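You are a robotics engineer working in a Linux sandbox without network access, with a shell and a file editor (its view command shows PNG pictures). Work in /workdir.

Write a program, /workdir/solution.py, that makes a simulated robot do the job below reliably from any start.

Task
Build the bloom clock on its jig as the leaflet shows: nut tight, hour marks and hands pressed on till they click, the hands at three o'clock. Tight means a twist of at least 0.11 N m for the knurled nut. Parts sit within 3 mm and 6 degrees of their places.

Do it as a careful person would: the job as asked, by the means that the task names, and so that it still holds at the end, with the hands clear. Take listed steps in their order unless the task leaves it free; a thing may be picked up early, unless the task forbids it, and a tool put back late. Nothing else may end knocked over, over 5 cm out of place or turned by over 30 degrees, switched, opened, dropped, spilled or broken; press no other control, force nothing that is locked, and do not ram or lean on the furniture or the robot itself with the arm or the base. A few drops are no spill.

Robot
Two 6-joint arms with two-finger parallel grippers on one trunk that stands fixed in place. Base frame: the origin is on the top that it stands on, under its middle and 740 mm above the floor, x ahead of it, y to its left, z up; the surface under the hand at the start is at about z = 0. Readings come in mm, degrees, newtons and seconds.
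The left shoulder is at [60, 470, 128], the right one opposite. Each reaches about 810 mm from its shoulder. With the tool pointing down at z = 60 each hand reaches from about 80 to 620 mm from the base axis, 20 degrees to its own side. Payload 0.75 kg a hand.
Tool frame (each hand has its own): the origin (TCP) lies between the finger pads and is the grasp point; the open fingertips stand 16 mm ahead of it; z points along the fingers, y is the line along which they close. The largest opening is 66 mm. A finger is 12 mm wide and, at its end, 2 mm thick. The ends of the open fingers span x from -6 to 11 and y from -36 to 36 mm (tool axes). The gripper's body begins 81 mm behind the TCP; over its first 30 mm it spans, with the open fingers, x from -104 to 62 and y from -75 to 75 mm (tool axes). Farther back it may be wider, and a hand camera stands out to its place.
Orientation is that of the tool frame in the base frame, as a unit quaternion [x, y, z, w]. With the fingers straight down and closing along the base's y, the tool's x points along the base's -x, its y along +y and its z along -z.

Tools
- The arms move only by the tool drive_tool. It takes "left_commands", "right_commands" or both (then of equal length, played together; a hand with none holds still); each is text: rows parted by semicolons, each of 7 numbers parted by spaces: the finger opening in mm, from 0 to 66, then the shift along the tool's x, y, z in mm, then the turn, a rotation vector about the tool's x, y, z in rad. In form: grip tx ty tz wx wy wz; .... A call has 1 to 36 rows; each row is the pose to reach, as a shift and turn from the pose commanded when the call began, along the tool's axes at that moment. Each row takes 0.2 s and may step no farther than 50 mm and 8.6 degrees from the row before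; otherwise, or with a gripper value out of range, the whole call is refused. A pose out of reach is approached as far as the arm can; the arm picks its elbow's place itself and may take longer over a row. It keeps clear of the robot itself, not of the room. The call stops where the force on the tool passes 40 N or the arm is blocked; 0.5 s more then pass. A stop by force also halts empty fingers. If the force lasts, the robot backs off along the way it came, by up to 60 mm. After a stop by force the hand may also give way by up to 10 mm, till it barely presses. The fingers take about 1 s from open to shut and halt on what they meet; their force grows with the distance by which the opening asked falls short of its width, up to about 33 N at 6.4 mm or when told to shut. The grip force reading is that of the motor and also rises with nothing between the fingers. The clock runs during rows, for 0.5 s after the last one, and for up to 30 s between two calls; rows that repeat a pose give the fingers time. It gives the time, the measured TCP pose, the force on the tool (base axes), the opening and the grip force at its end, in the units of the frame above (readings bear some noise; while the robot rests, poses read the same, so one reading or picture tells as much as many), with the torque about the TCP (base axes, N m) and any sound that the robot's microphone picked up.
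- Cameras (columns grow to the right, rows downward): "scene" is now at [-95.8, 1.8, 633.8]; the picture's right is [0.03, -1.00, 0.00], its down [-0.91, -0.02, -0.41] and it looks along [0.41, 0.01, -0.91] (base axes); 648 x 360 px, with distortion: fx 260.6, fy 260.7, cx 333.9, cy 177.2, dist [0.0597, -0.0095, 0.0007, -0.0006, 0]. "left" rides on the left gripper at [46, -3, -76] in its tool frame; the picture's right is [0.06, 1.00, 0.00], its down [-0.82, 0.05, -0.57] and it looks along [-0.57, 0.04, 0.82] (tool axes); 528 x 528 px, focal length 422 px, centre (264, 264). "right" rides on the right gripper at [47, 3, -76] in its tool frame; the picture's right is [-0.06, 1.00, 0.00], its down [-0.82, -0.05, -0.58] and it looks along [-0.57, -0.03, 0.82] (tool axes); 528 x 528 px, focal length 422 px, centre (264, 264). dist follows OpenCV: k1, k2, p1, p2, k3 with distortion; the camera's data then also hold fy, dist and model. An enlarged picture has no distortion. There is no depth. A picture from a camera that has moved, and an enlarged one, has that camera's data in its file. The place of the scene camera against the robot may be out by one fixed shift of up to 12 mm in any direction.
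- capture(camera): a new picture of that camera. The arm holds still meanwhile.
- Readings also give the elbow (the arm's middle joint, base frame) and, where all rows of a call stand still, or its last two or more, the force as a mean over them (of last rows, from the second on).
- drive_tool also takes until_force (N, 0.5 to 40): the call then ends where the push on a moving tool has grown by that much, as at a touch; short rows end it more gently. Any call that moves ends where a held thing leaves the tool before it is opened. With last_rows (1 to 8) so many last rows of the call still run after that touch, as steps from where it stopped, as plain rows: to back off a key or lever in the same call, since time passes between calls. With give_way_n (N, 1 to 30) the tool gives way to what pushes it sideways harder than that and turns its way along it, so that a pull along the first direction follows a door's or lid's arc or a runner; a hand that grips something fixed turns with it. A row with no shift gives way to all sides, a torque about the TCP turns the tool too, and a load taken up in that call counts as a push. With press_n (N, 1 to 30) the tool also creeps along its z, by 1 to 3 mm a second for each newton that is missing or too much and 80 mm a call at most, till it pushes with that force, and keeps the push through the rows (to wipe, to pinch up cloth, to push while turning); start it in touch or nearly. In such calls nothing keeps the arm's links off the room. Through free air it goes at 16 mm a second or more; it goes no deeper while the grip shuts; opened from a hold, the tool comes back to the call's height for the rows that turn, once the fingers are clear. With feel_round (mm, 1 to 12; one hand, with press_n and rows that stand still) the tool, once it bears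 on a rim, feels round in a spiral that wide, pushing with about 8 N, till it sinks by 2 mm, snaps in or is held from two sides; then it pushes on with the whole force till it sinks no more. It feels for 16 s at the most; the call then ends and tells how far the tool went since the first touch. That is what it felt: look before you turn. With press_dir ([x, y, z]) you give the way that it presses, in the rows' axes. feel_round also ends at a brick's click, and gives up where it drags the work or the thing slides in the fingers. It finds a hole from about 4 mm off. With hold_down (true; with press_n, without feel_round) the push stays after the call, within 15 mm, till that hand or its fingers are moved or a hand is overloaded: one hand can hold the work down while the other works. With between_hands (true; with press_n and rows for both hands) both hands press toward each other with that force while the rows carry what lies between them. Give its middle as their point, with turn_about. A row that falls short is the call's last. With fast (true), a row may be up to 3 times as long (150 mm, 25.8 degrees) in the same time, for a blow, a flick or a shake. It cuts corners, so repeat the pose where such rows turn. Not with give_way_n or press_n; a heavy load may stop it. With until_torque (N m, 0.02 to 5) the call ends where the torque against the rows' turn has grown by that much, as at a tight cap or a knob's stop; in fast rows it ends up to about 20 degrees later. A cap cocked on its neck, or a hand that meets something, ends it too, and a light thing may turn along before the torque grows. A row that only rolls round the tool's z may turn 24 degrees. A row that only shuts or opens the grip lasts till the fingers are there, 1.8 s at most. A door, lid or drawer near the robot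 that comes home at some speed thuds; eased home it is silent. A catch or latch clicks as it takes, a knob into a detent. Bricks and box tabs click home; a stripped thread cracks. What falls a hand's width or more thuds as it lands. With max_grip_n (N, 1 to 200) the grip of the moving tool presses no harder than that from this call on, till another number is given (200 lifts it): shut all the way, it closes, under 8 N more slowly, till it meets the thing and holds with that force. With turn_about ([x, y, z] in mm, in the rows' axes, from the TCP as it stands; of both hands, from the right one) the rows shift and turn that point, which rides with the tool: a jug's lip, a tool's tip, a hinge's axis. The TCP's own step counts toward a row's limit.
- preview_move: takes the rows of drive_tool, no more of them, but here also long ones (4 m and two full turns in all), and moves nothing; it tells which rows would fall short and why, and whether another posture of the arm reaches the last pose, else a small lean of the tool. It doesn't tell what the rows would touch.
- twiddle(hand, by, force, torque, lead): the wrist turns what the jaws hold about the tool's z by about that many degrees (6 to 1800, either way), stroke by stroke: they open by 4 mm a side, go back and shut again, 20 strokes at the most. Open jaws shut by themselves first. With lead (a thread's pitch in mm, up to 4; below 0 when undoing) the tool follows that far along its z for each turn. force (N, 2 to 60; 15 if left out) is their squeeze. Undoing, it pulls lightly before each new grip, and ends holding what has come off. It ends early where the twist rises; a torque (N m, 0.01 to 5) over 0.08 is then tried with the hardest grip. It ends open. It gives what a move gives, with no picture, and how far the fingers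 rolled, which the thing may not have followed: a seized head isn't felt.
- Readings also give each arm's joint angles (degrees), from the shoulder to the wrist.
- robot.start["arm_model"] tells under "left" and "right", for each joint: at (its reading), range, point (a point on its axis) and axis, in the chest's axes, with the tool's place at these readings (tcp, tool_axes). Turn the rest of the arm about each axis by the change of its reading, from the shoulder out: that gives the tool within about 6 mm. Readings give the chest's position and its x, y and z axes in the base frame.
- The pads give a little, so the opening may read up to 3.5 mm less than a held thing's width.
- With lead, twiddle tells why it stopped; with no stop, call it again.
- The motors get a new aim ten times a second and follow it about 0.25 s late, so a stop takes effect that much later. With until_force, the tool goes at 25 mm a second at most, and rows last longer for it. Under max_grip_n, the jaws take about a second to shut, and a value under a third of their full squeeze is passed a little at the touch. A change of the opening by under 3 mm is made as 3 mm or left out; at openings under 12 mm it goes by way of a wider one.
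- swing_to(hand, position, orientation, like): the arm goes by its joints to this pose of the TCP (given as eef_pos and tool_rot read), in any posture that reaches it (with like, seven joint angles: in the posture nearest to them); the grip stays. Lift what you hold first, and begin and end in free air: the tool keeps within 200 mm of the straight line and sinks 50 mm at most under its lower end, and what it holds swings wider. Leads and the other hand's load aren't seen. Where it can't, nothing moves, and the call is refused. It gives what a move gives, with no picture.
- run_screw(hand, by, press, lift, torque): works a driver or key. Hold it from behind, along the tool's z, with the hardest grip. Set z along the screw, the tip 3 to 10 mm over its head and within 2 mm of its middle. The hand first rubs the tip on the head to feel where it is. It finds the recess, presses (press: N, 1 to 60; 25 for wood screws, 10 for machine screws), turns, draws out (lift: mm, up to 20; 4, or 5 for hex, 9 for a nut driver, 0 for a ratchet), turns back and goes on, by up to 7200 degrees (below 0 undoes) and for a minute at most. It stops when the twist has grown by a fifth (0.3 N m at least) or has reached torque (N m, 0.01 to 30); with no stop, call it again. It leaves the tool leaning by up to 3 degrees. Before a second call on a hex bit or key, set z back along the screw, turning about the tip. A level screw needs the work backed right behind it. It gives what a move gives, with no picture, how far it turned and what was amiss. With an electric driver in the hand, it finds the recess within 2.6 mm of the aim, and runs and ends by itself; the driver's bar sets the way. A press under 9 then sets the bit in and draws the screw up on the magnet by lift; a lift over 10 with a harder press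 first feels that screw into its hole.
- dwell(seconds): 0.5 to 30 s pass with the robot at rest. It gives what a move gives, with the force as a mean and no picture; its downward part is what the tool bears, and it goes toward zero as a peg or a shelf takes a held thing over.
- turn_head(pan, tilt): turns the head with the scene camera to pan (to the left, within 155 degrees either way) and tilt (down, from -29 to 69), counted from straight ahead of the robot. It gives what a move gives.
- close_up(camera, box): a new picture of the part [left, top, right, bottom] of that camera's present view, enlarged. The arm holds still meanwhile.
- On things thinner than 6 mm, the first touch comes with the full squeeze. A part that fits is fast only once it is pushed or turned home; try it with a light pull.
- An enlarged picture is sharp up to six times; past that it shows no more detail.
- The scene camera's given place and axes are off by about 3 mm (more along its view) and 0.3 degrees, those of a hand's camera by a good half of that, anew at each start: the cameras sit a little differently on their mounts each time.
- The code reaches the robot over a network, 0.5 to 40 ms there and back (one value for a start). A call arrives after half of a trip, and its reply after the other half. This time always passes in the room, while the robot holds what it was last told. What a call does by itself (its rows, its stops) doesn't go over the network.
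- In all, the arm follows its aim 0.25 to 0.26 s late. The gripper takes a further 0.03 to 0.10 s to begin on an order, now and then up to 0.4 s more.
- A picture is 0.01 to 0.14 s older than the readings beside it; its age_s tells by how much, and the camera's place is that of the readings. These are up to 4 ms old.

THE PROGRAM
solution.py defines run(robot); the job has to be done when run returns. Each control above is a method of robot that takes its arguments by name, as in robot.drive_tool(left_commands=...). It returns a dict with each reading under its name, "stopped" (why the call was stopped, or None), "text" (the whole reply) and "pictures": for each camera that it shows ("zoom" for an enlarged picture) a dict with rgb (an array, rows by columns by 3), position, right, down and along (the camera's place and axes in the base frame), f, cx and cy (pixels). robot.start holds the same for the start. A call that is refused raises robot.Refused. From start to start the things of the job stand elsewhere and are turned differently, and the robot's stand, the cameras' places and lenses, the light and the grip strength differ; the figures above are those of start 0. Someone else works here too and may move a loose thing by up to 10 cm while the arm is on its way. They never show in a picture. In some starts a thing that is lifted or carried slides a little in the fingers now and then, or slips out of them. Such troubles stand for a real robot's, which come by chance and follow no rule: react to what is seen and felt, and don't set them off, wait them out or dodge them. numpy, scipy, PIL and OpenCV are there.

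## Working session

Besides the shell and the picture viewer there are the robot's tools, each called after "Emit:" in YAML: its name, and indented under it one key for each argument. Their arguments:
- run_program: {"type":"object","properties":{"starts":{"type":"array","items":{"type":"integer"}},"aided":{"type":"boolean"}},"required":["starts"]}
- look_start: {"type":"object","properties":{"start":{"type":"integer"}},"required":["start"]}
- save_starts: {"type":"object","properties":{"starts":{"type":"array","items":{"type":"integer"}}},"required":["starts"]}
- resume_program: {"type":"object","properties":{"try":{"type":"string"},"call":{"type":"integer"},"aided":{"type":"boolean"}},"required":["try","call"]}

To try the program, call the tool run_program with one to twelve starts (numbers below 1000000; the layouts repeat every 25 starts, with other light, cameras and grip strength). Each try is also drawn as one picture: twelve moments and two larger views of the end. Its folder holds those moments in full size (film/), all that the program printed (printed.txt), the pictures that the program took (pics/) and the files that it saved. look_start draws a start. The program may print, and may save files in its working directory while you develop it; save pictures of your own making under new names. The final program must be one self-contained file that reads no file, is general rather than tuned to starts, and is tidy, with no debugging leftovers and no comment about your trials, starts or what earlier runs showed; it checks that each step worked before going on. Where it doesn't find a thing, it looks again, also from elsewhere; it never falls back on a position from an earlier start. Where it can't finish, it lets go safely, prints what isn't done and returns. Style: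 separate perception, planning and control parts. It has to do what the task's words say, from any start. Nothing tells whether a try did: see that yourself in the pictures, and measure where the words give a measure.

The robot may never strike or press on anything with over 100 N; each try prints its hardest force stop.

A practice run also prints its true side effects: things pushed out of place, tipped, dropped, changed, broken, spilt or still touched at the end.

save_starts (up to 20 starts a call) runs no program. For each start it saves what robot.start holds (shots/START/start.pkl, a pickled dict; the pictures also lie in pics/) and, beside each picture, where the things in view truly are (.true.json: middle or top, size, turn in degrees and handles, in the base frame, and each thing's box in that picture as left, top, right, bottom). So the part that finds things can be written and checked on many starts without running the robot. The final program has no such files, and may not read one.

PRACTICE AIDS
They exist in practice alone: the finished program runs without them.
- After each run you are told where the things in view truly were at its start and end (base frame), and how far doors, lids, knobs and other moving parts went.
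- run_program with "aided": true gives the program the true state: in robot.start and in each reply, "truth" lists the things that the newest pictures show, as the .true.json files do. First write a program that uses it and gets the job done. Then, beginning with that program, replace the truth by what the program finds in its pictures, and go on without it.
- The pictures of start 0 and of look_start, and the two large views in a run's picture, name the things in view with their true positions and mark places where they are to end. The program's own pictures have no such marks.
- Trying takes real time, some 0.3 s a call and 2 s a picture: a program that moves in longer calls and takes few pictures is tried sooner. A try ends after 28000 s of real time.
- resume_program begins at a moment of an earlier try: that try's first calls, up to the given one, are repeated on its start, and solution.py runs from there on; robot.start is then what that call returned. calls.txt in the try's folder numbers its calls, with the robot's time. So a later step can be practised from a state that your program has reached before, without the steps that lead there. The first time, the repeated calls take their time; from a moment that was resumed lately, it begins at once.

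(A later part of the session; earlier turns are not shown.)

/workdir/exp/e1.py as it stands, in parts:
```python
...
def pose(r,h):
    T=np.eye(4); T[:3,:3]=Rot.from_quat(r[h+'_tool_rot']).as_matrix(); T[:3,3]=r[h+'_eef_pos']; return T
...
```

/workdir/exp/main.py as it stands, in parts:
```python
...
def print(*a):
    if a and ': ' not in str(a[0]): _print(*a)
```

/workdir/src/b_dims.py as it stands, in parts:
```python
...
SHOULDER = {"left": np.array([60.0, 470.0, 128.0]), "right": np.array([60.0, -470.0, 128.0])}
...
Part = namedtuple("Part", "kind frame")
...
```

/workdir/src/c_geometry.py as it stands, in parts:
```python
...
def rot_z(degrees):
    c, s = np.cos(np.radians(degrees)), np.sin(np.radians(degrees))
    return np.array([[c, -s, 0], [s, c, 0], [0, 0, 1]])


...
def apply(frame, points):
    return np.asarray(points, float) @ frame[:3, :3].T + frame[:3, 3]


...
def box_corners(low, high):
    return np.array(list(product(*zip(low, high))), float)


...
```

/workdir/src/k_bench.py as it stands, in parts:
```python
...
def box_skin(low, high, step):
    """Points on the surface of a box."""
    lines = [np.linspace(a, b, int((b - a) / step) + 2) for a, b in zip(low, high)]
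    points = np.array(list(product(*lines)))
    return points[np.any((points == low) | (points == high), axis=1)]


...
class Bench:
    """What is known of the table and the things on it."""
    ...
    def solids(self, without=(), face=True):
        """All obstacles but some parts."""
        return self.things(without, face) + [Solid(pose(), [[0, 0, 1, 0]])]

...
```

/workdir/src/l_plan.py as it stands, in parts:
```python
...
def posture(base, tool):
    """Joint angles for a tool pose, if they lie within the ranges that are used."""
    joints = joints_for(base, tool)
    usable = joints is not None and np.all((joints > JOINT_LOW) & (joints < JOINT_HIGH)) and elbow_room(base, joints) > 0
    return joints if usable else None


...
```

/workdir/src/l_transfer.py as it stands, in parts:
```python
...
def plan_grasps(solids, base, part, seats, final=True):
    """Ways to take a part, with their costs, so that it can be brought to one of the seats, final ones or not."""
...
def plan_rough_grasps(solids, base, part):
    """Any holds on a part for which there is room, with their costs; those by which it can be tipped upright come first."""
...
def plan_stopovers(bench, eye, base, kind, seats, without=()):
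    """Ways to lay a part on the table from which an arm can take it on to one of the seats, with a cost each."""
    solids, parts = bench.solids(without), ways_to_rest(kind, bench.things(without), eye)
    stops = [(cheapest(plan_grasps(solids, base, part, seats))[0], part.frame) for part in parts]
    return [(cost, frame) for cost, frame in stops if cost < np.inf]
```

```bash
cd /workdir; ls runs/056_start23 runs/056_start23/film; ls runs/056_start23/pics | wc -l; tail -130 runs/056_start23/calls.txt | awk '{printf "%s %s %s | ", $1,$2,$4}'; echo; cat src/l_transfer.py
```

```text
runs/056_start23:
calls.txt
film
film.png
pics
printed.txt
solution.py

runs/056_start23/film:
00_0s.png
01_116s.png
02_326s.png
03_566s.png
04_720s.png
05_1050s.png
06_1194s.png
07_1491s.png
08_1665s.png
09_1827s.png
10_2099s.png
11_2213s.png
1714
1493 1980.7 preview_move | 1494 1980.8 preview_move | 1495 1980.8 preview_move | 1496 1980.9 preview_move | 1497 1980.9 preview_move | 1498 1980.9 preview_move | 1499 1984.5 preview_move | 1500 1985.0 preview_move | 1501 1989.7 drive_tool | 1502 1989.7 capture | 1503 1994.6 drive_tool | 1504 1994.6 capture | 1505 2002.5 drive_tool | 1506 2002.6 capture | 1507 2002.9 preview_move | 1508 2008.1 drive_tool | 1509 2008.1 capture | 1510 2010.8 drive_tool | 1511 2010.9 capture | 1512 2015.4 drive_tool | 1513 2015.4 capture | 1514 2021.6 drive_tool | 1515 2021.6 capture | 1516 2029.7 drive_tool | 1517 2030.9 drive_tool | 1518 2030.9 capture | 1519 2037.3 drive_tool | 1520 2037.3 capture | 1521 2040.6 drive_tool | 1522 2044.4 drive_tool | 1523 2044.4 capture | 1524 2048.1 drive_tool | 1525 2048.2 capture | 1526 2056.3 drive_tool | 1527 2057.8 drive_tool | 1528 2057.8 capture | 1529 2058.2 preview_move | 1530 2063.0 drive_tool | 1531 2065.5 drive_tool |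 1532 2065.6 capture | 1533 2068.2 drive_tool | 1534 2068.3 capture | 1535 2072.8 drive_tool | 1536 2072.8 capture | 1537 2077.5 drive_tool | 1538 2077.5 capture | 1539 2077.5 close_up | 1540 2077.6 close_up | 1541 2077.6 close_up | 1542 2077.6 close_up | 1543 2077.7 close_up | 1544 2077.7 close_up | 1545 2077.7 close_up | 1546 2077.8 close_up | 1547 2077.8 close_up | 1548 2077.8 close_up | 1549 2077.8 close_up | 1550 2077.9 close_up | 1551 2077.9 close_up | 1552 2077.9 close_up | 1553 2078.0 close_up | 1554 2094.2 preview_move | 1555 2094.2 preview_move | 1556 2094.3 preview_move | 1557 2094.3 preview_move | 1558 2094.3 preview_move | 1559 2094.3 preview_move | 1560 2097.6 preview_move | 1561 2098.1 preview_move | 1562 2098.9 capture | 1563 2099.0 close_up | 1564 2099.0 close_up | 1565 2099.0 close_up | 1566 2099.1 close_up | 1567 2099.1 close_up | 1568 2099.1 close_up | 1569 2099.2 close_up | 1570 2099.2 close_up | 1571 2099.2 close_up | 1572 2099.3 close_up | 1573 2099.3 close_up | 1574 2099.3 close_up | 1575 2099.4 close_up | 1576 2099.4 close_up | 1577 2099.4 close_up | 1578 2115.9 preview_move | 1579 2115.9 preview_move | 1580 2115.9 preview_move | 1581 2116.0 preview_move | 1582 2116.0 preview_move | 1583 2116.0 preview_move | 1584 2119.4 preview_move | 1585 2119.9 preview_move | 1586 2124.5 drive_tool | 1587 2124.5 capture | 1588 2129.4 drive_tool | 1589 2129.4 capture | 1590 2137.3 drive_tool | 1591 2137.4 capture | 1592 2137.7 preview_move | 1593 2142.9 drive_tool | 1594 2142.9 capture | 1595 2146.2 drive_tool | 1596 2146.2 capture | 1597 2150.7 drive_tool | 1598 2150.8 capture | 1599 2156.9 drive_tool | 1600 2156.9 capture | 1601 2165.1 drive_tool | 1602 2166.2 drive_tool | 1603 2166.2 capture | 1604 2172.5 drive_tool | 1605 2172.5 capture | 1606 2175.9 drive_tool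 | 1607 2179.6 drive_tool | 1608 2179.7 capture | 1609 2183.3 drive_tool | 1610 2183.4 capture | 1611 2191.5 drive_tool | 1612 2193.0 drive_tool | 1613 2193.1 capture | 1614 2193.4 preview_move | 1615 2198.2 drive_tool | 1616 2200.8 drive_tool | 1617 2200.8 capture | 1618 2203.5 drive_tool | 1619 2203.5 capture | 1620 2208.0 drive_tool | 1621 2208.0 capture | 1622 2212.7 drive_tool | 


# ======================================================================================
# Planning: grasps and transfers
# ======================================================================================

# How a part is to be taken: the tool's pose in the part's frame, and the fingers' opening on the way in.
Grasp = namedtuple("Grasp", "tool opening")
HOVER = 28.0
RELEASE = 8.0
# The ways in which a hand can lean to tip a part over.
TIPPINGS = [tool_turn(0, pitch) @ rot_x(roll) for pitch in range(-42, 50, 7) for roll in (-42, -33, 0, 33, 42)]


def round_corners(part):
    """Points on the edges of a part's round pieces."""
    return apply(part.frame, np.concatenate(bodies_of(part.kind)[:len(PIECES[part.kind])]))


def width_of(held):
    """How wide a part in the tool frame is between the fingers."""
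    return np.ptp(round_corners(held)[:, 1])


def squared(held):
    """A round part in the tool frame, turned about its axis so that its y lies across the fingers."""
    if held.kind not in ROUND:
        return held
    return Part(held.kind, held.frame @ pose(rotation=rot_z(heading(held.frame[1]) - 90)))


def spins_of(frame):
    """The turns about a levelled frame's axis at which the fingers close about level."""
    return range(0, 360, 15) if abs(frame[2, 2]) > 0.8 else (0, 180)


def equivalents(kind, frame):
    """The frames in which a part would sit the same."""
    spins = spins_of(frame) if kind in ROUND else range(0, 360, 90 if kind == "movement" else 360)
    return [frame @ pose(rotation=rot_z(spin)) for spin in spins]


def tool_on(kind, spin, pitch):
    """The tool's pose in a part's frame, with the fingertips as far down its sides as they may be."""
    grip, turn, slant = GRIPS[kind], tool_turn(spin, pitch), wrap(pitch, 180)
    if abs(slant) > 62:
        return pose(grip.middle * UP - turn @ (FINGERTIPS - 2 * UP), turn)
    aside = -2.6 if kind == "nut" and pitch == 0 else np.clip(-slant / 22, -2, 2)
    beyond = grip.middle - grip.lowest - (5 - abs(aside)) * abs(np.sin(np.radians(slant)))
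    return pose((grip.middle + beyond * np.sign(turn[2, 2])) * UP - turn @ (FINGERTIPS + [aside, 0, 0]), turn)


def approach(tool):
    """The poses by which a hand comes to a grasp and leaves it."""
    return [backed(tool, distance) for distance in (0, 10, HOVER)] + [shifted(tool, HOVER * UP)]


def hover_over(tool, rise):
    """A pose this much higher, and shifted so that the hand's camera sees past what it holds."""
    sight = tool[:3, :3] @ SIGHT
    away = unit(tool[:3, 0] * [-1, -1, 0])
    return shifted(tool, rise * UP + 21 * sight[2] ** 2 * away * (1 if sight @ away > -0.1 else -1))


def pose_cost(base, tool):
    """How awkward a tool pose is; infinite if it can't be had."""
    lean = angle_between(tool[:3, 2], -UP)
    joints = posture(base, tool) if lean < 61 else None
    return np.inf if joints is None else strain(joints) + (lean / 25) ** 2


def sight_cost(kind, spin):
    """A clock hand is best held with its blade aslant toward the camera, where it shows and hides nothing."""
    aslant = abs(wrap(spin))
    return 0 if kind not in BLADE_LENGTH or 105 <= aslant <= 150 else 2 if aslant in (0, 90) else np.inf


def room_cost(solids, base, tools, opening):
    """How cramped the first of some poses is; infinite if the hand can't be at each of them."""
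    postures = [posture(base, tool) for tool in (shifted(tools[0], 5 * UP), *tools)]
    if any(joints is None for joints in postures):
        return np.inf
    if any(clearance(solids, base, joints, opening + 2, None, 1) < 0.5 for joints in postures[1:]):
        return np.inf
    return 4 - clearance(solids, base, postures[0], opening + 12, None, 4)


def plan_seating(solids, base, held, seats, slack=0.0):
    """Of the seats, listed with a cost each, the best one for a part that is held so, and its whole cost."""
    back = inverse(held.frame)

    def room(seat):
        tool = shifted(seat @ back, slack * UP)
        tools = [tool, backed(tool, HOVER / 2), backed(tool, HOVER), hover_over(tool, 20 + GATES[held.kind][0][0])]
        return room_cost(solids, base, tools, width_of(held) + RELEASE)

    options = [(cost + pose_cost(base, frame @ back), frame) for cost, seat in seats for frame in equivalents(held.kind, seat)]
    return cheapest(by_cost(options, room))


def plan_grasps(solids, base, part, seats, final=True):
    """Ways to take a part, with their costs, so that it can be brought to one of the seats, final ones or not."""
    kind, frame = part
    steep = kind in MARKS and (tilt_of(frame) > 15 or any(tilt_of(seat) > 15 for _, seat in seats))
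    pitches = range(-175, 181, 5) if steep else {sense * pitch for pitch in (0, 10, 18, 25, 32, 39, 46) for sense in (-1, 1)}
    seatings = {}

    def rest_of_cost(option):
        spin, pitch, opening = option
        key = (pitch, 0 if kind in ROUND else spin)
        if key not in seatings:
            seatings[key] = plan_seating(solids, base, Part(kind, inverse(tool_on(kind, key[1], pitch))), seats)[0]
        if seatings[key] == np.inf:
            return np.inf
        return seatings[key] + room_cost(solids, base, approach(frame @ tool_on(kind, spin, pitch)), opening)

    poses = [(pose_cost(base, frame @ tool_on(kind, spin, pitch)) + (sight_cost(kind, spin) if final else 0), spin, pitch)
             for spin in spins_of(frame) for pitch in pitches]
    options = [(cost + extra, (spin, pitch, GRIPS[kind].width + gap))
               for cost, spin, pitch in poses for gap, extra in ((12, 0), (6, 2))]
    return ((cost, Grasp(tool_on(kind, spin, pitch), opening)) for cost, (spin, pitch, opening) in by_cost(options, rest_of_cost))


def upset(part):
    """How far a part that is let go so is from coming to stand upright."""
    fall = middle_of(part)[2] - corners_of(part)[:, 2].min()
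    return tilt_of(part.frame) / 3 + fall / 2 + 20 * part.frame[2, 0] ** 4 * (part.kind in BLADE_LENGTH)


def plan_rough_grasps(solids, base, part):
    """Any holds on a part for which there is room, with their costs; those by which it can be tipped upright come first."""
    corners, options = round_corners(part), []
    for yaw, pitch in product(range(0, 360, 10), (0, -15, 15, -30, 30, -41, 41, 48)):
        turn = tool_turn(yaw, pitch)
        across = (corners - middle_of(part)) @ turn[:, 1]
        tips = middle_of(part) + turn[:, 1] * (across.max() + across.min()) / 2
        tips[2] = corners[:, 2].min() + 0.3 * np.ptp(corners[:, 2]) + 4 * abs(np.sin(np.radians(pitch)))
        askew = abs(wrap(angle_between(turn[:, 1], part.frame[:3, 2]), 90))
        cost = askew / 2 + min(upset(Part(part.kind, pose(rotation=tipping @ turn.T) @ part.frame)) for tipping in TIPPINGS)
        for aside, gap in product((0, -2.5, 2.5, -4.5, 4.5), (9, 4.5)):
            tool = pose(tips - turn @ (FINGERTIPS + [aside, 0, 0]), turn)
            grasp = Grasp(inverse(part.frame) @ tool, np.ptp(across) + gap)
            options.append((cost + pose_cost(base, tool) + abs(aside) - gap / 3, grasp))
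    solids = solids + part_solids(part)[len(PIECES[part.kind]):]
    return by_cost(options, lambda grasp: room_cost(solids, base, approach(part.frame @ grasp.tool), grasp.opening))


def plan_tap(solids, base, top, opening):
    """The tool pose that sets the corners of both fingertips on a point."""
    tools = [pose(top - turn @ FINGER_CORNER, turn) for turn in (tool_turn(yaw, 8) for yaw in range(0, 360, 15))]
    options = [(pose_cost(base, tool), tool) for tool in tools]
    _, tool = cheapest(by_cost(options, lambda tool: room_cost(solids, base, approach(tool), opening)))
    if tool is None:
        raise Trouble("there is no room to press from above")
    return tool


def free_spots(things, eye, count):
    """Places on the table, well apart, that are roomy, handy for the right arm and in the scene camera's sight."""
    points = np.array(list(product(range(130, 471, 20), range(-430, 31, 20), [10.0])))
    points = points[np.linalg.norm((points - SHOULDER["right"])[:, :2], axis=1) > 250]
    room = np.min([thing.distance(points) for thing in things], 0)
    worth = np.minimum(room, 110) - 0.15 * np.abs(np.linalg.norm((points - SHOULDER["right"])[:, :2], axis=1) - 340)
    spots = []
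    for index in np.argsort(-worth):
        apart = all(flat_distance(points[index], spot) > 90 for spot in spots)
        if len(spots) < count and apart and room[index] > 35 and in_sight(things, eye, points[index], 8):
            spots.append(points[index] * [1, 1, 0])
    if not spots:
        raise Trouble("there is no free spot on the table")
    return spots


def ways_to_lay(kind, turns, height, things, eye):
    """A part with each of some turns, this high over each free spot of the table where it has room."""
    parts = [resting(kind, spot, height, turn) for spot in free_spots(things, eye, 3) for turn in turns]
    points = np.concatenate([part_balls(part)[:, :3] for part in parts])
    gaps = np.min([thing.distance(points) for thing in things], 0).reshape(len(parts), -1).min(1)
    return [part for part, gap in zip(parts, gaps) if gap > 10]


def ways_to_rest(kind, things, eye):
    """Ways to lay a part on the table so that it stays."""
    turns = [rot_z(way) for way in range(0, 360, 45 if kind in BLADE_LENGTH else 360)]
    return ways_to_lay(kind, turns + [rot_z(way) @ rot_y(90) for way in range(0, 360, 45) if kind in MARKS], 0, things, eye)


def ways_to_tip(held, things, eye):
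    """Ways to let go of a part, as it is held, just over the table."""
    turns = [rot_z(way) @ tipping @ held.frame[:3, :3] for way in range(0, 360, 45) for tipping in TIPPINGS]
    return ways_to_lay(held.kind, turns, 1.5, things, eye)


def plan_stopovers(bench, eye, base, kind, seats, without=()):
    """Ways to lay a part on the table from which an arm can take it on to one of the seats, with a cost each."""
    solids, parts = bench.solids(without), ways_to_rest(kind, bench.things(without), eye)
    stops = [(cheapest(plan_grasps(solids, base, part, seats))[0], part.frame) for part in parts]
    return [(cost, frame) for cost, frame in stops if cost < np.inf]
```

View /workdir/runs/056_start23/film.png

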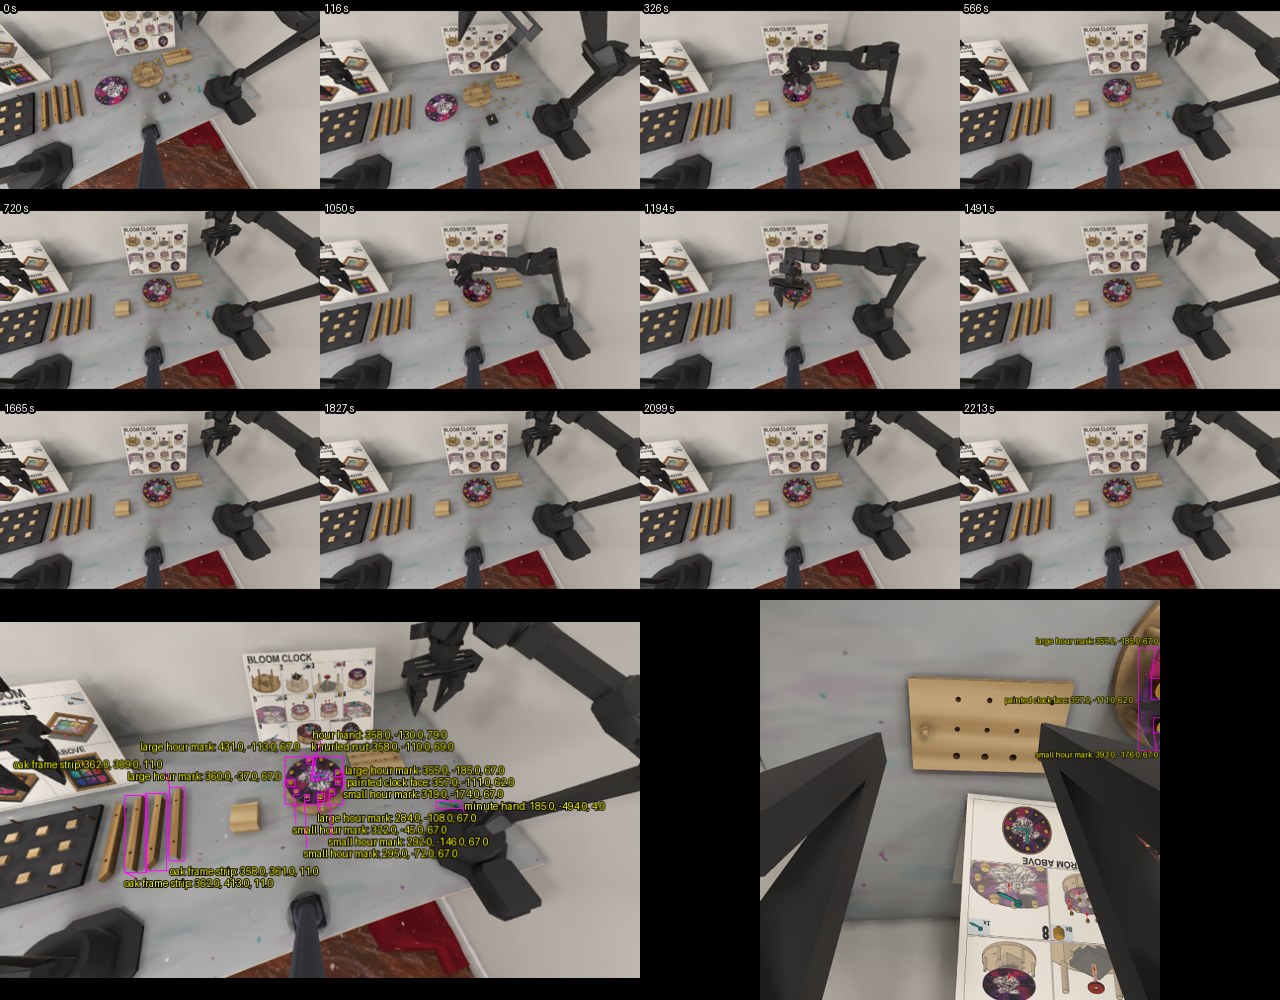

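```bash
cd /workdir; cat src/q_hand.py
```

```text
# ======================================================================================
# Control: taking and placing parts with one hand
# ======================================================================================

class Hand:
    """Picks parts up and sets them down, measuring them with its own camera on the way."""

    def __init__(self, rig, side):
        self.rig, self.side, self.arm, self.bench = rig, side, rig.arms[side], rig.bench
        self.held = None

    @property
    def part(self):
        """The held part in the base frame."""
        return Part(self.held.kind, self.arm.tool @ self.held.frame)

    def hold(self, part):
        self.held = squared(Part(part.kind, inverse(self.arm.tool) @ part.frame))

    def height_over(self, seat):
        return self.part.frame[2, 3] - seat[2, 3]

    def travel(self, joints):
        self.rig.make_way(self.arm)
        self.rig.travel(self.arm, joints, self.held)

    def close_view(self, point, radius):
        view = self.rig.cameras.close(self.side, point, radius)
        for body in bodies_of(self.held.kind) if self.held is not None else ():
            view.cover(apply(self.part.frame, body))
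        return view

    def view_of(self, part, spare):
        centre = centre_of(part)
        return self.rig.cameras.close(self.side, centre, np.linalg.norm(corners_of(part) - centre, axis=1).max() + spare)

    def come_to(self, tool, opening):
        """Brings the hand to a pose; tells whether there is a way."""
        self.arm.grip = opening
        try:
            self.travel(posture(self.arm.base, tool))
        except NoWay:
            return False
        return True

    def look_at(self, point, distance, avoid=(), best_pitch=0):
        """Brings the camera to where it sees a point; tells whether there is such a place."""
        looks = (tool for _, tool in plan_looks(self.bench.solids(), self.arm.base, point, distance, 50, avoid, best_pitch))
        return any(self.come_to(tool, 50.0) for tool in islice(filter(self.arm.reaches, looks), 3))

    def examine(self, part):
        """How a loose part lies, as seen from near by; None if it is not made out. What is fitted does not count."""
        sights, views, found = [], [], None
        while found is None and len(views) < 2 and self.look_at(centre_of(part), 185, sights):
            sights.append(self.arm.tool[:3, :3] @ SIGHT)
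            views.append(self.view_of(part, 12))
            for other in self.bench.fitted:
                if other.kind in MARKS and flat_distance(middle_of(other), middle_of(part)) < 60:
                    views[-1].paint_over(corners_of(other), (100, 100, 100), int(views[-1].scale(middle_of(other))))
            found = measure_loose(views, part)
            trace("examine", views[-1], found, part=part)
        return None if found is None or self.bench.is_fitted(found) else found

    def pick(self, part, grasps):
        """Takes a part by the first of some grasps that can be had, and lifts it clear; tells whether there was one."""
        arm = self.arm
        grasps = islice((grasp for _, grasp in grasps if arm.reaches(part.frame @ grasp.tool)), 3)
        grasp = next((grasp for grasp in grasps if self.come_to(backed(part.frame @ grasp.tool, HOVER), grasp.opening)), None)
        if grasp is None:
            return False
        view = self.view_of(part, 6)
        seen = measure_again(view, part)
        trace("hover", view, seen, part=part, lean=angle_between(arm.tool[:3, 2], -UP), pitch=angle_between(grasp.tool[:3, 2], -UP))
        self.bench.replace(part, None)
        if seen is None:
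            raise Trouble(f"the {part.kind} is no longer where it was")
        tool = seen.frame @ grasp.tool
        arm.slide(backed(tool, 3))
        arm.settle(FINGERTIPS, apply(tool, FINGERTIPS), 0.45, (-0.7, 0.7), tool[:3, 2])
        self.hold(seen)
        arm.set_grip(0, GRIPS[part.kind].squeeze)
        trace("gripped", None, None, opening=arm.opening, off=apply(inverse(tool) @ arm.tool, FINGERTIPS) - FINGERTIPS)
        arm.slide(shifted(arm.tool, HOVER * UP))
        return True

    def measure_held(self):
        """Finds out how the part lies between the fingers; tells whether that is about as was thought."""
        part = self.part
        if not -4.5 < self.arm.opening - width_of(self.held) < 2:
            raise Trouble(f"the {part.kind} is not between the fingers")
        view = self.view_of(part, 8)
        seen = measure_in_fingers(view, part, self.arm.tool[:3, 1])
        trace("held", view, seen, part=part)
        if seen is None:
            raise Trouble(f"the {part.kind} has slipped")
        self.hold(seen)
        change = inverse(part.frame) @ self.part.frame
        return np.linalg.norm(change[:3, 3]) < 2 and turn_size(change) < 4

    def seat_among(self, seats):
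        """The best of some seats for the part as it is held, if it can be brought to any."""
        return plan_seating(self.bench.solids(), self.arm.base, self.held, seats, 0.8)[1]

    def hover(self, seats):
        """Carries the part to over the best of some seats, and tells which that is."""
        seat = self.seat_among(seats)
        if seat is None:
            raise Trouble(f"the {self.held.kind} can't be brought to its place as it is held")
        self.travel(posture(self.arm.base, hover_over(seat @ inverse(self.held.frame), GATES[self.held.kind][0][0] + 14)))
        return seat

    def set_down(self, seats):
        """Lays the part on the table."""
        seat = self.hover(seats)
        with suppress(Trouble):
            self.measure_held()
        self.arm.slide(shifted(seat @ inverse(self.held.frame), 4 * UP))
        self.arm.sink(max(self.height_over(seat), 0))
        part = self.let_go()
        self.bench.loose.append(resting(part.kind, middle_of(part), 0, part.frame[:3, :3]))

    def lower(self, seat):
        """Threads the part into or onto what takes it, and lets it down as far as it goes without force."""
        arm, kind = self.arm, self.held.kind
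        # What the camera judges least well is how far away a thing is, so further tries aim beyond and short.
        for beyond in (0.0, 0.6, -0.6):
            goal = shifted(seat, beyond * unit(arm.tool[:3, :3] @ SIGHT * [1, 1, 0]))
            for height, within in GATES[kind]:
                if self.height_over(seat) > height or height == GATES[kind][-1][0]:
                    arm.slide(shifted(goal @ inverse(self.held.frame), (height + 3) * UP))
                    arm.settle(self.held.frame[:3, 3], goal[:3, 3] + height * UP, within, (0.6, 6))
            if self.ease_in(seat):
                return
            arm.slide(shifted(arm.tool, 4 * UP))
            if not self.measure_held():
                break
        raise Trouble(f"the {kind} does not go into its place")

    def ease_in(self, seat):
        """Lets the part down by short steps, and shakes it where it sticks; tells whether it has gone in."""
        kind, shakes = self.held.kind, [0.9, 0.5]
        gate, rest, clicks = GATES[kind][-1][0], LOOSE_HEIGHT[kind], self.rig.link.clicks
        for _ in range(10):
            before = self.height_over(seat)
            step = before - max(min(before, gate) - 5, rest - 1.5)
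            self.arm.sink(step)
            trace("sunk", None, None, off=self.part.frame[:3, 3] - seat[:3, 3])
            if kind in PRESSED and self.rig.link.clicks > clicks:
                return True
            if flat_distance(self.part.frame[:3, 3], seat[:3, 3]) > 2.2:
                return False
            if self.height_over(seat) < rest + 1.3:
                return True
            if self.height_over(seat) > before - step + 2.2:
                if not shakes:
                    break
                self.arm.shake(shakes.pop())
        return kind in PRESSED and self.height_over(seat) < gate - 2.4

    def press_in(self, seat, clicks):
        """Presses the held part down, no harder than it takes to hear one more click than so many.

        A clock hand can't be turned once it has clicked, so it is pressed only while the fingers hold it true.
        """
        kind = self.held.kind
        for force in (10, 15, 20):
            if self.rig.link.clicks > clicks or kind in BLADE_LENGTH and self.height_over(seat) < -1:
                return
            if kind in BLADE_LENGTH:
                self.measure_held()
                if off_the_hour(self.part, seat) > 2:
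                    raise Trouble(f"the {kind} has turned in the fingers")
            self.arm.push(self.held.frame[:3, 3], force, 2.0)

    def tap(self, part, clicks):
        """Presses with the fingertips on the top of a part that is not held."""
        arm, top = self.arm, apply(part.frame, height_of(part.kind) * UP)
        arm.grip = 7.0 if part.kind in BORE else 2.0
        tool = plan_tap(self.bench.solids(self.bench.fitted[-1:]), arm.base, top, arm.grip)
        self.travel(posture(arm.base, shifted(tool, HOVER * UP)))
        arm.slide(shifted(tool, 4 * UP))
        arm.settle(FINGER_CORNER, top, 0.5, (0.6, 8))
        arm.sink(apply(arm.tool, FINGER_CORNER)[2] - top[2] + 1)
        trace("tap", None, None, off=apply(arm.tool, FINGER_CORNER) - top, opening=arm.opening)
        for force in (15, 22, 28):
            if self.rig.link.clicks <= clicks:
                arm.push(FINGER_CORNER, force, 2.0)
        arm.slide(shifted(arm.tool, HOVER * UP))

    def see_seated(self, part):
        """A part that should be in its seat, as it is seen from near by; None if it is not there."""
        sights, seen = [], None
        while seen is None and len(sights) < 3 and self.look_at(middle_of(part), 170, sights):
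            sights.append(self.arm.tool[:3, :3] @ SIGHT)
            view = self.view_of(part, 8)
            seen = measure_seated(view, part)
            trace("seated", view, seen, part=part)
        return seen

    def let_go(self, pressed=False):
        """Opens the fingers and draws back; gives the part as it was left.

        A part that is pressed in is let go while the hand still bears on it, so that it is not pulled out again.
        """
        part, width, self.held = self.part, width_of(self.held), None
        if not pressed:
            self.arm.relax()
        self.arm.set_grip(min(max(self.arm.opening, width) + RELEASE, WIDE_OPEN))
        self.draw_back()
        return part

    def stand_over(self, nut, roll):
        """Brings the open fingers, straight down, to over the nut."""
        arm, point = self.arm, nut.frame[:3, 3]
        joints = posture(arm.base, pose(point + (HOVER + FINGERTIP_Z) * UP, tool_turn(heading(point - arm.base[:3, 3]))))
        arm.grip = GRIPS["nut"].width + RELEASE
        self.travel(joints if joints is None else np.r_[joints[:5], roll])

    def draw_back(self):
        self.arm.slide(backed(self.arm.tool, HOVER))

    def grip_nut(self, nut, roll):
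        """Takes hold of the nut on its thread, with the wrist at a roll; gives the nut as it is seen."""
        arm = self.arm
        arm.roll_to(roll)
        view = self.view_of(nut, 6)
        seen = measure_part(view, [nut], 4, 1.0, held=True)
        trace("nut", view, seen, part=nut)
        if seen is None:
            raise Trouble("the nut is not to be seen on its thread")
        tips = seen.frame[:3, 3] + 3.5 * UP
        if np.linalg.norm(apply(arm.tool, FINGERTIP_Z * UP) - tips) > 5:
            arm.slide(pose(tips + (FINGERTIP_Z + 2) * UP, arm.tool[:3, :3]))
        arm.settle(FINGERTIP_Z * UP, tips, 0.5, (-0.8, 0.8), UP)
        arm.set_grip(0)
        return seen

    def turn_nut(self, nut, seat):
        """Gives the nut one stroke, and the final twist if it comes down on the face; gives it and whether it is tight."""
        arm, tight = self.arm, False
        nut = self.grip_nut(nut, -150)
        begun = arm.joints[5]
        arm.drive([arm.bearing_down(1.5)])
        try:
            arm.roll_to(150, until_torque=0.07)
        except Stopped:
            height = nut.frame[2, 3] - seat[2, 3] - (arm.joints[5] - begun) / 360 * THREAD_PITCH
            trace("met", None, None, h=height)
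            if height < 1.2:
                arm.drive([arm.bearing_down(1.0)])
                tight = arm.twist(NUT_TWIST) > 0.85 * NUT_TWIST
            else:
                arm.roll_to(max(arm.aim[5] - 120, -165))
        return self.release_nut(nut, arm.joints[5] - begun), tight

    def undo_nut(self, nut):
        """Undoes the nut by half a turn, and gives it as it then sits."""
        nut = self.grip_nut(nut, 90)
        self.arm.roll_to(-90)
        return self.release_nut(nut, -180)

    def release_nut(self, nut, turned):
        self.arm.relax()
        self.arm.set_grip(GRIPS["nut"].width + RELEASE)
        return Part("nut", shifted(nut.frame, -turned / 360 * THREAD_PITCH * UP))

    def recover(self):
        """Gets clear after a mishap, and finds out whether anything is still between the fingers."""
        arm = self.arm
        if self.held is None and arm.grip == 0:
            arm.set_grip(min(arm.opening + RELEASE + 3, WIDE_OPEN))
        if arm.tool[2, 3] < 150:
            arm.follow([raised(arm.base, arm.joints, arm.tool[2, 3] + 45)], 10)
        if self.held is not None and arm.opening < 2:
            self.held = None
            arm.set_grip(30)
```

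```bash
cd /workdir; cat src/m_arm.py
```

```text
# ======================================================================================
# Control: one arm
# ======================================================================================

class Link:
    """Passes calls on to the robot, and counts the clicks that it hears; the pop of a part that comes out undoes one."""

    def __init__(self, robot):
        self.robot, self.start, self.clicks = robot, robot.start, 0

    def call(self, name, **arguments):
        try:
            reply = getattr(self.robot, name)(**arguments)
        except self.robot.Refused as refusal:
            raise Trouble(f"the robot refused a call: {refusal}") from None
        sounds = " ".join(line for line in reply["text"].splitlines() if "heard" in line)
        self.clicks += sounds.count("snap") + sounds.count("click") - sounds.count("pop")
        return reply


class Arm:
    """Drives one arm in true coordinates, allowing for its joints' offsets, sag, friction and softness."""

    STIFFNESS = np.array([2.9, 4.6, 6.0, 0.95, 2.15, 0.25])  # N m for each degree that a joint trails its aim
    SAG = np.array([0, 1.67, 0.81, 4.25, 1.17, 0])  # degrees for each metre of lever
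    FRICTION = np.array([0.13, 0.41, 0.39, 0.15, 0.21, 0.14])  # degrees that a moving joint trails by
    LOAD_FRICTION = np.array([0, 0.84, 0, 0, 0, 0])  # and so many more for each metre of lever

    def __init__(self, link, side):
        self.link, self.side = link, side
        self.stated_base = self.base = pose(SHOULDER[side])
        self.offsets = np.zeros(6)
        self.take(link.start)
        self.aim = self.read.copy()
        self.grip = WIDE_OPEN
        self.sticking = np.zeros((2, 6))  # degrees by which each joint has turned out to stick beyond that, either way

    def take(self, reply):
        self.reply = reply
        self.stated = pose(reply[self.side + "_eef_pos"], Rotation.from_quat(reply[self.side + "_tool_rot"]).as_matrix())
        self.read = joints_for(self.stated_base, self.stated)
        self.opening = reply[self.side + "_opening"]

    @property
    def joints(self):
        return self.read + self.offsets

    @property
    def tool(self):
        return tool_pose(self.base, self.joints)

    def aim_for(self, joints, sense=0):
        """The aim that holds true joint angles, or that just brings each joint there in a sense (-1, 0 or 1)."""
        lever = levers(self.base, joints)
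        return joints - self.offsets - self.SAG * lever + sense * (self.FRICTION + self.LOAD_FRICTION * np.abs(lever))

    def bias_for(self, joints, point, force):
        """What has to be added to the aim, in a posture, for a point of the tool frame to push with a force."""
        return joint_torques(self.base, joints, apply(tool_pose(self.base, joints), point), force) / self.STIFFNESS

    def rates(self, point):
        """How a point that rides with the hand moves for a degree of each joint, one row for each."""
        points, axes = joint_axes(self.base, self.joints)
        return np.radians(np.cross(axes, point - points))

    def rows(self, aims):
        back, rows = inverse(tool_pose(self.stated_base, self.aim)), []
        for aim in aims:
            step = back @ tool_pose(self.stated_base, aim)
            rows.append(" ".join(f"{value:.6f}" for value in (self.grip, *step[:3, 3], *np.radians(turn_vector(step[:3, :3])))))
        return "; ".join(rows)

    def reaches(self, tool):
        """Whether the robot lets the hand come to a pose, with a little to spare; it may not, near the arm's own base."""
        if flat_distance(tool[:3, 3], self.base[:3, 3]) > 260:
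            return True
        joints = joints_for(self.base, shifted(tool, 3 * unit((self.base - tool)[:3, 3] * [1, 1, 0]) - 2 * UP))
        aims = [*np.linspace(self.aim, self.aim_for(raised(self.base, joints, 200)), 6), self.aim_for(joints)]
        return f" {len(aims)} (row" not in self.link.call("preview_move", **{self.side + "_commands": self.rows(aims)})["text"]

    def drive(self, aims, **options):
        drive_together({self: aims}, **options)

    def rest(self):
        """Makes the place where the arm is its aim, whatever it was told before."""
        self.aim = self.aim_for(self.joints)
        goal = tool_pose(self.stated_base, self.aim)
        self.take(self.link.call("swing_to", hand=self.side, position=goal[:3, 3].tolist(),
                                 orientation=Rotation.from_matrix(goal[:3, :3]).as_quat().tolist(),
                                 like=np.insert(self.aim * JOINT_SENSE[self.side], 2, 0).tolist()))

    def aims_through(self, postures, start=None):
        """Aims that bring the arm through postures, one for each row, and leave it at ease in the last."""
        steps = np.diff([self.joints if start is None else start, *postures], axis=0)
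        aims = [self.aim_for(joints, np.clip(step / 0.01, -1, 1)) for joints, step in zip(postures, steps)]
        return aims + aims[-1:] + [self.aim_for(postures[-1])]

    def follow(self, way, stride=42.0):
        """Goes by its joints through some postures, starting and stopping gently at each."""
        postures = []
        for start, end in zip([self.joints, *way], way):
            length, turn = leg_size(self.base, start, end)
            postures += [start + share * (end - start) for share in gentle_shares(max(length / stride, turn / 7.0))]
        self.drive(self.aims_through(postures))

    def slide(self, goal, stride=8.0):
        """Takes the tool straight to a pose."""
        self.drive(self.aims_through(plan_slide(self.base, self.tool, goal, stride)))

    def jog(self, change, point):
        """Turns some joints by a little and keeps the others still; learns from where a point of the tool frame gets to."""
        before, sense = apply(self.tool, point), np.sign(change)
        goal, turned = self.joints + change, np.flatnonzero(change)
        entries = (sense[turned] > 0).astype(int), turned
        urge = np.zeros(6)
        urge[turned] = sense[turned] * self.sticking[entries]
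        self.drive([self.aim_for(goal, sense) + urge] * 2 + [self.aim_for(goal) + urge / 2])
        rates = self.rates(before)[turned]
        lacking = change[turned] - np.linalg.lstsq(rates.T, apply(self.tool, point) - before, rcond=None)[0]
        self.sticking[entries] = np.clip(self.sticking[entries] + 0.6 * sense[turned] * lacking, -0.1, 0.35)

    def settle(self, point, target, within, short, way=None):
        """Brings a point of the tool frame onto a line through a target, and between two distances short of it.

        Unless another way is given, the line is that along which the shoulder alone moves the point.
        """
        middle, slack = np.mean(short), np.ptp(short) / 2
        for attempt in range(18):
            here = apply(self.tool, point)
            rates = self.rates(here)
            line = unit(rates[1] if way is None else way)
            along = (target - here) @ line - middle
            aside = target - here - (along + middle) * line
            ease = 1 + max(0, attempt - 5) / 10
            along *= abs(along) > slack * ease
            if np.linalg.norm(aside) < within * ease and not along:
                return
            if attempt == 8:
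                self.rest()
                continue
            change = np.array([0, along / (rates[1] @ line), 0, 0, 0, 0])
            rates -= np.outer(rates @ line, line)
            self.jog(change + fewest_joints(rates, aside - change @ rates, 0.7 * within), point)
        raise Trouble("an arm does not come to rest where it should")

    def sink(self, depth):
        """Lowers the hand by the shoulder alone; it bears on what it meets with about 1 N for each mm that is left."""
        aims = [self.bearing_down(share * depth) for share in gentle_shares(depth / 3)]
        self.drive(aims + aims[-1:])

    def shake(self, radius):
        """Takes the hand twice round a small level circle while it bears down lightly."""
        fine = np.array([1, 0, 0, 1, 1, 0])
        turns = circle(radius, 0, 8)[:, :2] @ np.linalg.pinv(self.rates(self.tool[:3, 3])[:, :2] * fine[:, None])
        urge = self.FRICTION * np.clip((turns - np.roll(turns, 1, 0)) / 0.01, -1, 1)
        self.drive(list(self.bearing_down(1.5) + turns + urge) * 2 + [self.bearing_down(1.5)])

    def bearing_down(self, depth):
        """The aim at which the hand follows by so many mm if what it bears on gives way."""
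        shoulder = np.eye(6)[1]
        return self.aim_for(self.joints - depth / self.rates(self.tool[:3, 3])[1, 2] * shoulder, shoulder)

    def relax(self):
        self.drive([self.aim_for(self.joints)])

    def push(self, point, force, depth):
        """Pushes down with a point of the tool frame, ever harder up to a force, and eases off."""
        base, bias = self.bearing_down(depth), self.bias_for(self.joints, point, -force * UP)
        self.drive([base + share * bias for share in (0.2, 0.4, 0.6, 0.8, 1, 1, 1, 0.5, 0)])
        trace("push", None, None, force=force, F=self.reply[self.side + "_wrist_force"], p=apply(self.tool, point))

    def roll_to(self, angle, **options):
        """Rolls the hand about its own axis, to an angle of the last joint."""
        count = int(abs(angle - self.aim[5]) / (12 if options else 22)) + 1
        self.drive([np.r_[self.aim[:5], value] for value in np.linspace(self.aim[5], angle, count + 1)[1:]], **options)

    def twist(self, torque):
        """Rolls on by small steps till the hand twists this hard; gives the hardest twist that it felt."""
        felt = 0.0
        for _ in range(40):
            self.drive([self.aim + max(torque - felt, 0.08) / self.STIFFNESS[5] * np.eye(6)[5]] * 3)
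            felt = max(felt, -np.dot(self.reply[self.side + "_ft_torque"], self.tool[:3, 2]))
            trace("twist", None, None, q=self.joints[5], tq=self.reply[self.side + "_ft_torque"])
            if felt >= torque:
                break
        return felt

    def set_grip(self, opening, squeeze=200):
        self.grip = opening
        self.drive([self.aim] * 2, max_grip_n=squeeze)


def short_steps(aims):
    """The same aims for each arm, with more between them wherever a row would be too long."""
    lines = {arm: np.array([arm.aim, *rows]) for arm, rows in aims.items()}
    sizes = []
    for arm, line in lines.items():
        tools = [tool_pose(arm.stated_base, aim) for aim in line]
        steps = [inverse(before) @ after for before, after in zip(tools, tools[1:])]
        turns = np.where(np.abs(np.diff(line[:, :5], axis=0)).max(1) < 1e-9, 23.0, 8.2)
        sizes.append([max(np.linalg.norm(step[:3, 3]) / 48, turn_size(step) / most) for step, most in zip(steps, turns)])
    counts = np.max(sizes, 0).astype(int) + 1
    return {arm: [aim for before, after, count in zip(line, line[1:], counts) for aim in np.linspace(before, after, count + 1)[1:]]
            for arm, line in lines.items()}


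def drive_together(aims, **options):
    """Sends joint aims, one for each row, to one arm or to both."""
    aims = short_steps(aims)
    link, count = next((arm.link, len(rows)) for arm, rows in aims.items())
    for first in range(0, count, 36):
        parts = {arm: rows[first:first + 36] for arm, rows in aims.items()}
        reply = link.call("drive_tool", **{arm.side + "_commands": arm.rows(rows) for arm, rows in parts.items()}, **options)
        for arm, rows in parts.items():
            arm.take(reply)
            arm.aim = np.array(rows[-1])
        if reply["stopped"] or "out of reach" in reply["text"]:
            for arm in aims:
                arm.rest()
        if reply["stopped"]:
            raise Stopped(f"an arm was stopped: {reply['stopped']}")
```

```bash
cd /workdir; sed -n 1,80p exp/trace.py; cat > tmp/mh.py <<'EOF'
exec(open('/workdir/exp/dev.py').read())
B=Bench(); B.jig=pose([358,-111,0]); B.face=pose([358,-111,65]); B.leaflet=pose([560,-300,0]); B.board=pose([415,-347,0],rot_z(-5))
part=Part('minute hand',pose([168,-518,0],rot_z(55))); B.loose=[part]
base=pose(SHOULDER['right']); eye=np.array([-95,0,633.])
seats=[(0,pose([358,-111,83.3]))]
def keep(tool):
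    P=apply(tool,box_corners((-42,-78,-105),(42,78,-26)))
    Q=apply(tool,box_skin((-42,-78,-105),(42,78,-26),6))
    return np.hypot(*(Q[:,:2]-base[:2,3]).T).min()
def show(name,gs,n=12):
    print(name)
    for c,g in islice(gs,n):
        t=part.frame@g.tool; j=posture(base,t)
        print(round(c,1),round(g.opening,1),'z',t[:3,2],'x',t[:3,0],j.round(),'keep',round(keep(t),1))
t=time.time()
show('final',plan_grasps(B.solids([part]),base,part,seats))
stops=plan_stopovers(B,eye,base,part.kind,seats,[part])
show('relay',plan_grasps(B.solids([part]),base,part,stops,final=False))
show('rough',plan_rough_grasps(B.solids([part]),base,part))
print(time.time()-t)
EOF
python3 tmp/mh.py
```

```text
import pickle,time,os,glob
np.set_printoptions(precision=2, suppress=True, linewidth=200)
_T=[]; _R=[None]; LOG=[]
def small(v):
    d=dict(v.__dict__); d['rgb']=np.clip(d['rgb'],0,255).astype(np.uint8); d['channels']={}; return d
def now():
    return max(a.reply['time'] for a in _R[0].arms.values()) if _R[0] else 0
def trace(tag,view,result,**kw):
    n=len(_T); _T.append(tag); txt=f'{n:3d} t={now():.0f} {tag}'
    kw={k:(tuple(v) if isinstance(v,Part) else v) for k,v in kw.items()}
    if isinstance(result,Part):
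        txt+=f' {result.kind} {result.frame[:3,3]} tilt {angle_between(result.frame[:3,2],UP):.1f} {LOG}'
        if 'part' in kw: d=inverse(kw['part'][1])@result.frame; txt+=f' d={result.frame[:3,3]-kw["part"][1][:3,3]} {turn_vector(d[:3,:3])}'
    elif view is not None and 'part' in kw: txt+=f' NONE {kw["part"][0]} {kw["part"][1][:3,3]} {LOG}'
    txt+=''.join(f' {k}={np.round(np.array(v,float),2) if not isinstance(v,str) else v}' for k,v in kw.items() if k!='part' and np.size(v)<13)
    open('trace.txt','a').write(txt.replace('np.float64','')+'\n')
    if view is not None:
        pickle.dump((tag,small(view),tuple(result) if isinstance(result,Part) else result,kw,{s:(a.tool,a.opening) for s,a in _R[0].arms.items()}),open(f'v{n:03d}.pkl','wb'))
_drive=drive_together
def drive_together(aims,**o):
    try: _drive(aims,**o)
    finally:
        for self,rows in aims.items():
            r=self.reply; extra=[l for l in r['text'].split('\n') if not l.startswith(('left','right','time','chest','head')) or 'out of reach' in l]
            P_,A_=joint_axes(self.stated_base,self.read); F_=np.array(r[self.side+'_wrist_force']); tau=-((np.cross(self.stated[:3,3]-P_,F_)/1000+r[self.side+'_ft_torque'])*A_).sum(1)
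            open('tau.txt','a').write(' '.join(f'{x:.3f}' for x in (r['time'],self.side=='right',*tau,*(self.aim-self.aim_for(self.joints)),*self.joints))+'\n')
            open('drive.txt','a').write(f"{r['time']:.1f} {self.side[0]} n={len(rows)} {self.tool[:3,3]} q={self.joints.round(1)} F={np.array(r[self.side+'_wrist_force'])} op={self.opening} gf={r[self.side+'_grasp_force']} {r['stopped'] or ''} {extra or ''}\n")
_settle=Arm.settle
def _slog(self,point,target,within,*a,**k):
    t=self.reply['time']; ok=False
    try: _settle(self,point,target,within,*a,**k); ok=True
    finally: trace('settle',None,None,ok=ok,secs=self.reply['time']-t,miss=target-apply(self.tool,point))
Arm.settle=_slog
class _Proxy:
    def __init__(s,robot): s._r=robot; s.start=robot.start; s.Refused=robot.Refused; s.calls=0; s.last_time=0; s.timed_call=0
    def __getattr__(s,name):
        f=getattr(s._r,name)
        def call(*a,**k):
            s.calls+=1; r=f(*a,**k)
            if 'time' in r: s.last_time=r['time']; s.timed_call=s.calls
            return r
        return call
def _plain(x):
    if isinstance(x,tuple) and hasattr(x,'_fields'): return ('@'+type(x).__name__,[_plain(v) for v in x],id(x))
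    if isinstance(x,list): return [_plain(v) for v in x]
    if isinstance(x,dict): return {k:_plain(v) for k,v in x.items()}
    return x
def _fancy(x,memo):
    if isinstance(x,tuple) and x and isinstance(x[0],str) and x[0][:1]=='@':
        if x[2] not in memo: memo[x[2]]=globals()[x[0][1:]](*[_fancy(v,memo) for v in x[1]])
        return memo[x[2]]
    if isinstance(x,list): return [_fancy(v,memo) for v in x]
    if isinstance(x,dict): return {k:_fancy(v,memo) for k,v in x.items()}
    return x
def _holders(rig): return dict(cal=rig.calibration,bench=rig.bench,cams=rig.cameras,rig=rig,**rig.arms,**getattr(rig,'extra',{}))
def checkpoint(name):
    rig=_R[0]; rob=rig.link.robot; ok=(np.ndarray,list,dict,tuple,float,int,str,bool,type(None))
    r=rob.dwell(seconds=0.5)
    state={k:{n:_plain(v) for n,v in o.__dict__.items() if isinstance(v,ok) and n not in('arms','extra')} for k,o in _holders(rig).items()}
    run=os.path.basename(os.getcwd())
    pickle.dump(dict(name=name,start=dict(rob.start),calls=rob.calls,time=r['time'],n=len(_T),state=state),open(f'/workdir/ckpt/{run}_{rob.calls}_{r["time"]:.1f}.pkl','wb'))
    open('trace.txt','a').write(f'== checkpoint {name} call {rob.calls} t={r["time"]:.1f}\n')
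def begin(robot,make=None):
    rob=_Proxy(robot); t=robot.start['time']; ck=None
    if t>1:
        s=os.getcwd().split('_')[-1]; s=[p for p in os.path.basename(os.getcwd()).split('_') if p.startswith('start')][0]
        fs=sorted(glob.glob(f'/workdir/ckpt/*_{s}_*.pkl'),key=lambda f:abs(float(f[:-4].split('_')[-1])-t))
        ck=pickle.load(open(fs[0],'rb')); rob.start=ck['start']; rob.calls=ck['calls']; _T.extend([0]*ck['n']); print('resumed',fs[0],t)
    rig=(make or Rig)(rob); _R[0]=rig
    if ck:
        memo={}
        for k,o in _holders(rig).items(): o.__dict__.update(_fancy(ck['state'].get(k,{}),memo))
        for a in rig.arms.values(): a.take(robot.start)
    return rig,ck and ck['name']

def run(robot):
    import traceback
    try: job(robot)
final
relay
3.3 26 z [-0.4   0.14 -0.91] x [-0.85  0.31  0.42] [-22.  -7. 148.  -1.  64.  -2.] keep 99.7
4.6 26 z [-0.5   0.18 -0.85] x [-0.8   0.29  0.53] [-22.  -1. 144.  -1.  68.  -1.] keep 106.2
5.3 20 z [-0.4   0.14 -0.91] x [-0.85  0.31  0.42] [-22.  -7. 148.  -1.  64.  -2.] keep 99.7
6.3 26 z [-0.59  0.22 -0.78] x [-0.73  0.27  0.63] [-22.   6. 141.  -1.  73.  -1.] keep 113.0
6.6 20 z [-0.5   0.18 -0.85] x [-0.8   0.29  0.53] [-22.  -1. 144.  -1.  68.  -1.] keep 106.2
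7.4 26 z [-0.42  0.04 -0.91] x [-0.9   0.08  0.42] [-16.  -7. 149.  -5.  63.  -7.] keep 93.6
8.3 20 z [-0.59  0.22 -0.78] x [-0.73  0.27  0.63] [-22.   6. 141.  -1.  73.  -1.] keep 113.0
8.7 26 z [-0.53  0.05 -0.85] x [-0.84  0.07  0.53] [-15.  -1. 145.  -5.  68.  -6.] keep 100.1
8.9 20 z [-0.42  0.04 -0.91] x [-0.9   0.08  0.42] [-16.  -7. 149.  -5.  63.  -7.] keep 93.6
10.1 26 z [-0.63  0.05 -0.78] x [-0.77  0.07  0.63] [-14.   5. 141.  -6.  72.  -5.] keep 106.9
10.1 20 z [-0.53  0.05 -0.85] x [-0.84  0.07  0.53] [-15.  -1. 145.  -5.  68.  -6.] keep 100.1
11.6 20 z [-0.63  0.05 -0.78] x [-0.77  0.07  0.63] [-14.   5. 141.  -6.  72.  -5.] keep 106.9
rough
4.0 22.9 z [-0.47  0.17 -0.87] x [-0.81  0.3   0.5 ] [-22.  -3. 146.  -1.  67.  -1.] keep 103.4
4.7 22.9 z [-0.62  0.22 -0.75] x [-0.71  0.26  0.66] [-22.   7. 140.  -1.  74.  -1.] keep 114.5
5.7 18.4 z [-0.47  0.17 -0.87] x [-0.81  0.3   0.5 ] [-22.  -3. 146.  -1.  67.  -1.] keep 103.4
6.2 18.4 z [-0.62  0.22 -0.75] x [-0.71  0.26  0.66] [-22.   7. 140.  -1.  74.  -1.] keep 114.5
7.1 22.9 z [-0.49  0.09 -0.87] x [-0.85  0.15  0.5 ] [-17.  -3. 146.  -4.  67.  -5.] keep 100.2
7.3 22.9 z [-0.65  0.11 -0.75] x [-0.74  0.13  0.66] [-16.   7. 140.  -4.  74.  -4.] keep 111.3
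7.6 22.9 z [-0.62  0.22 -0.75] x [-0.71  0.26  0.66] [-22.   7. 140.  -1.  74.  -1.] keep 113.0
7.7 22.9 z [-0.47  0.17 -0.87] x [-0.81  0.3   0.5 ] [-22.  -3. 146.  -1.  67.  -1.] keep 101.6
8.4 18.4 z [-0.49  0.09 -0.87] x [-0.85  0.15  0.5 ] [-17.  -3. 146.  -4.  67.  -5.] keep 100.2
8.6 18.4 z [-0.65  0.11 -0.75] x [-0.74  0.13  0.66] [-16.   7. 140.  -4.  74.  -4.] keep 111.3
9.3 18.4 z [-0.62  0.22 -0.75] x [-0.71  0.26  0.66] [-22.   7. 140.  -1.  74.  -1.] keep 113.0
9.4 18.4 z [-0.47  0.17 -0.87] x [-0.81  0.3   0.5 ] [-22.  -3. 146.  -1.  67.  -1.] keep 101.6
8.562546730041504
```

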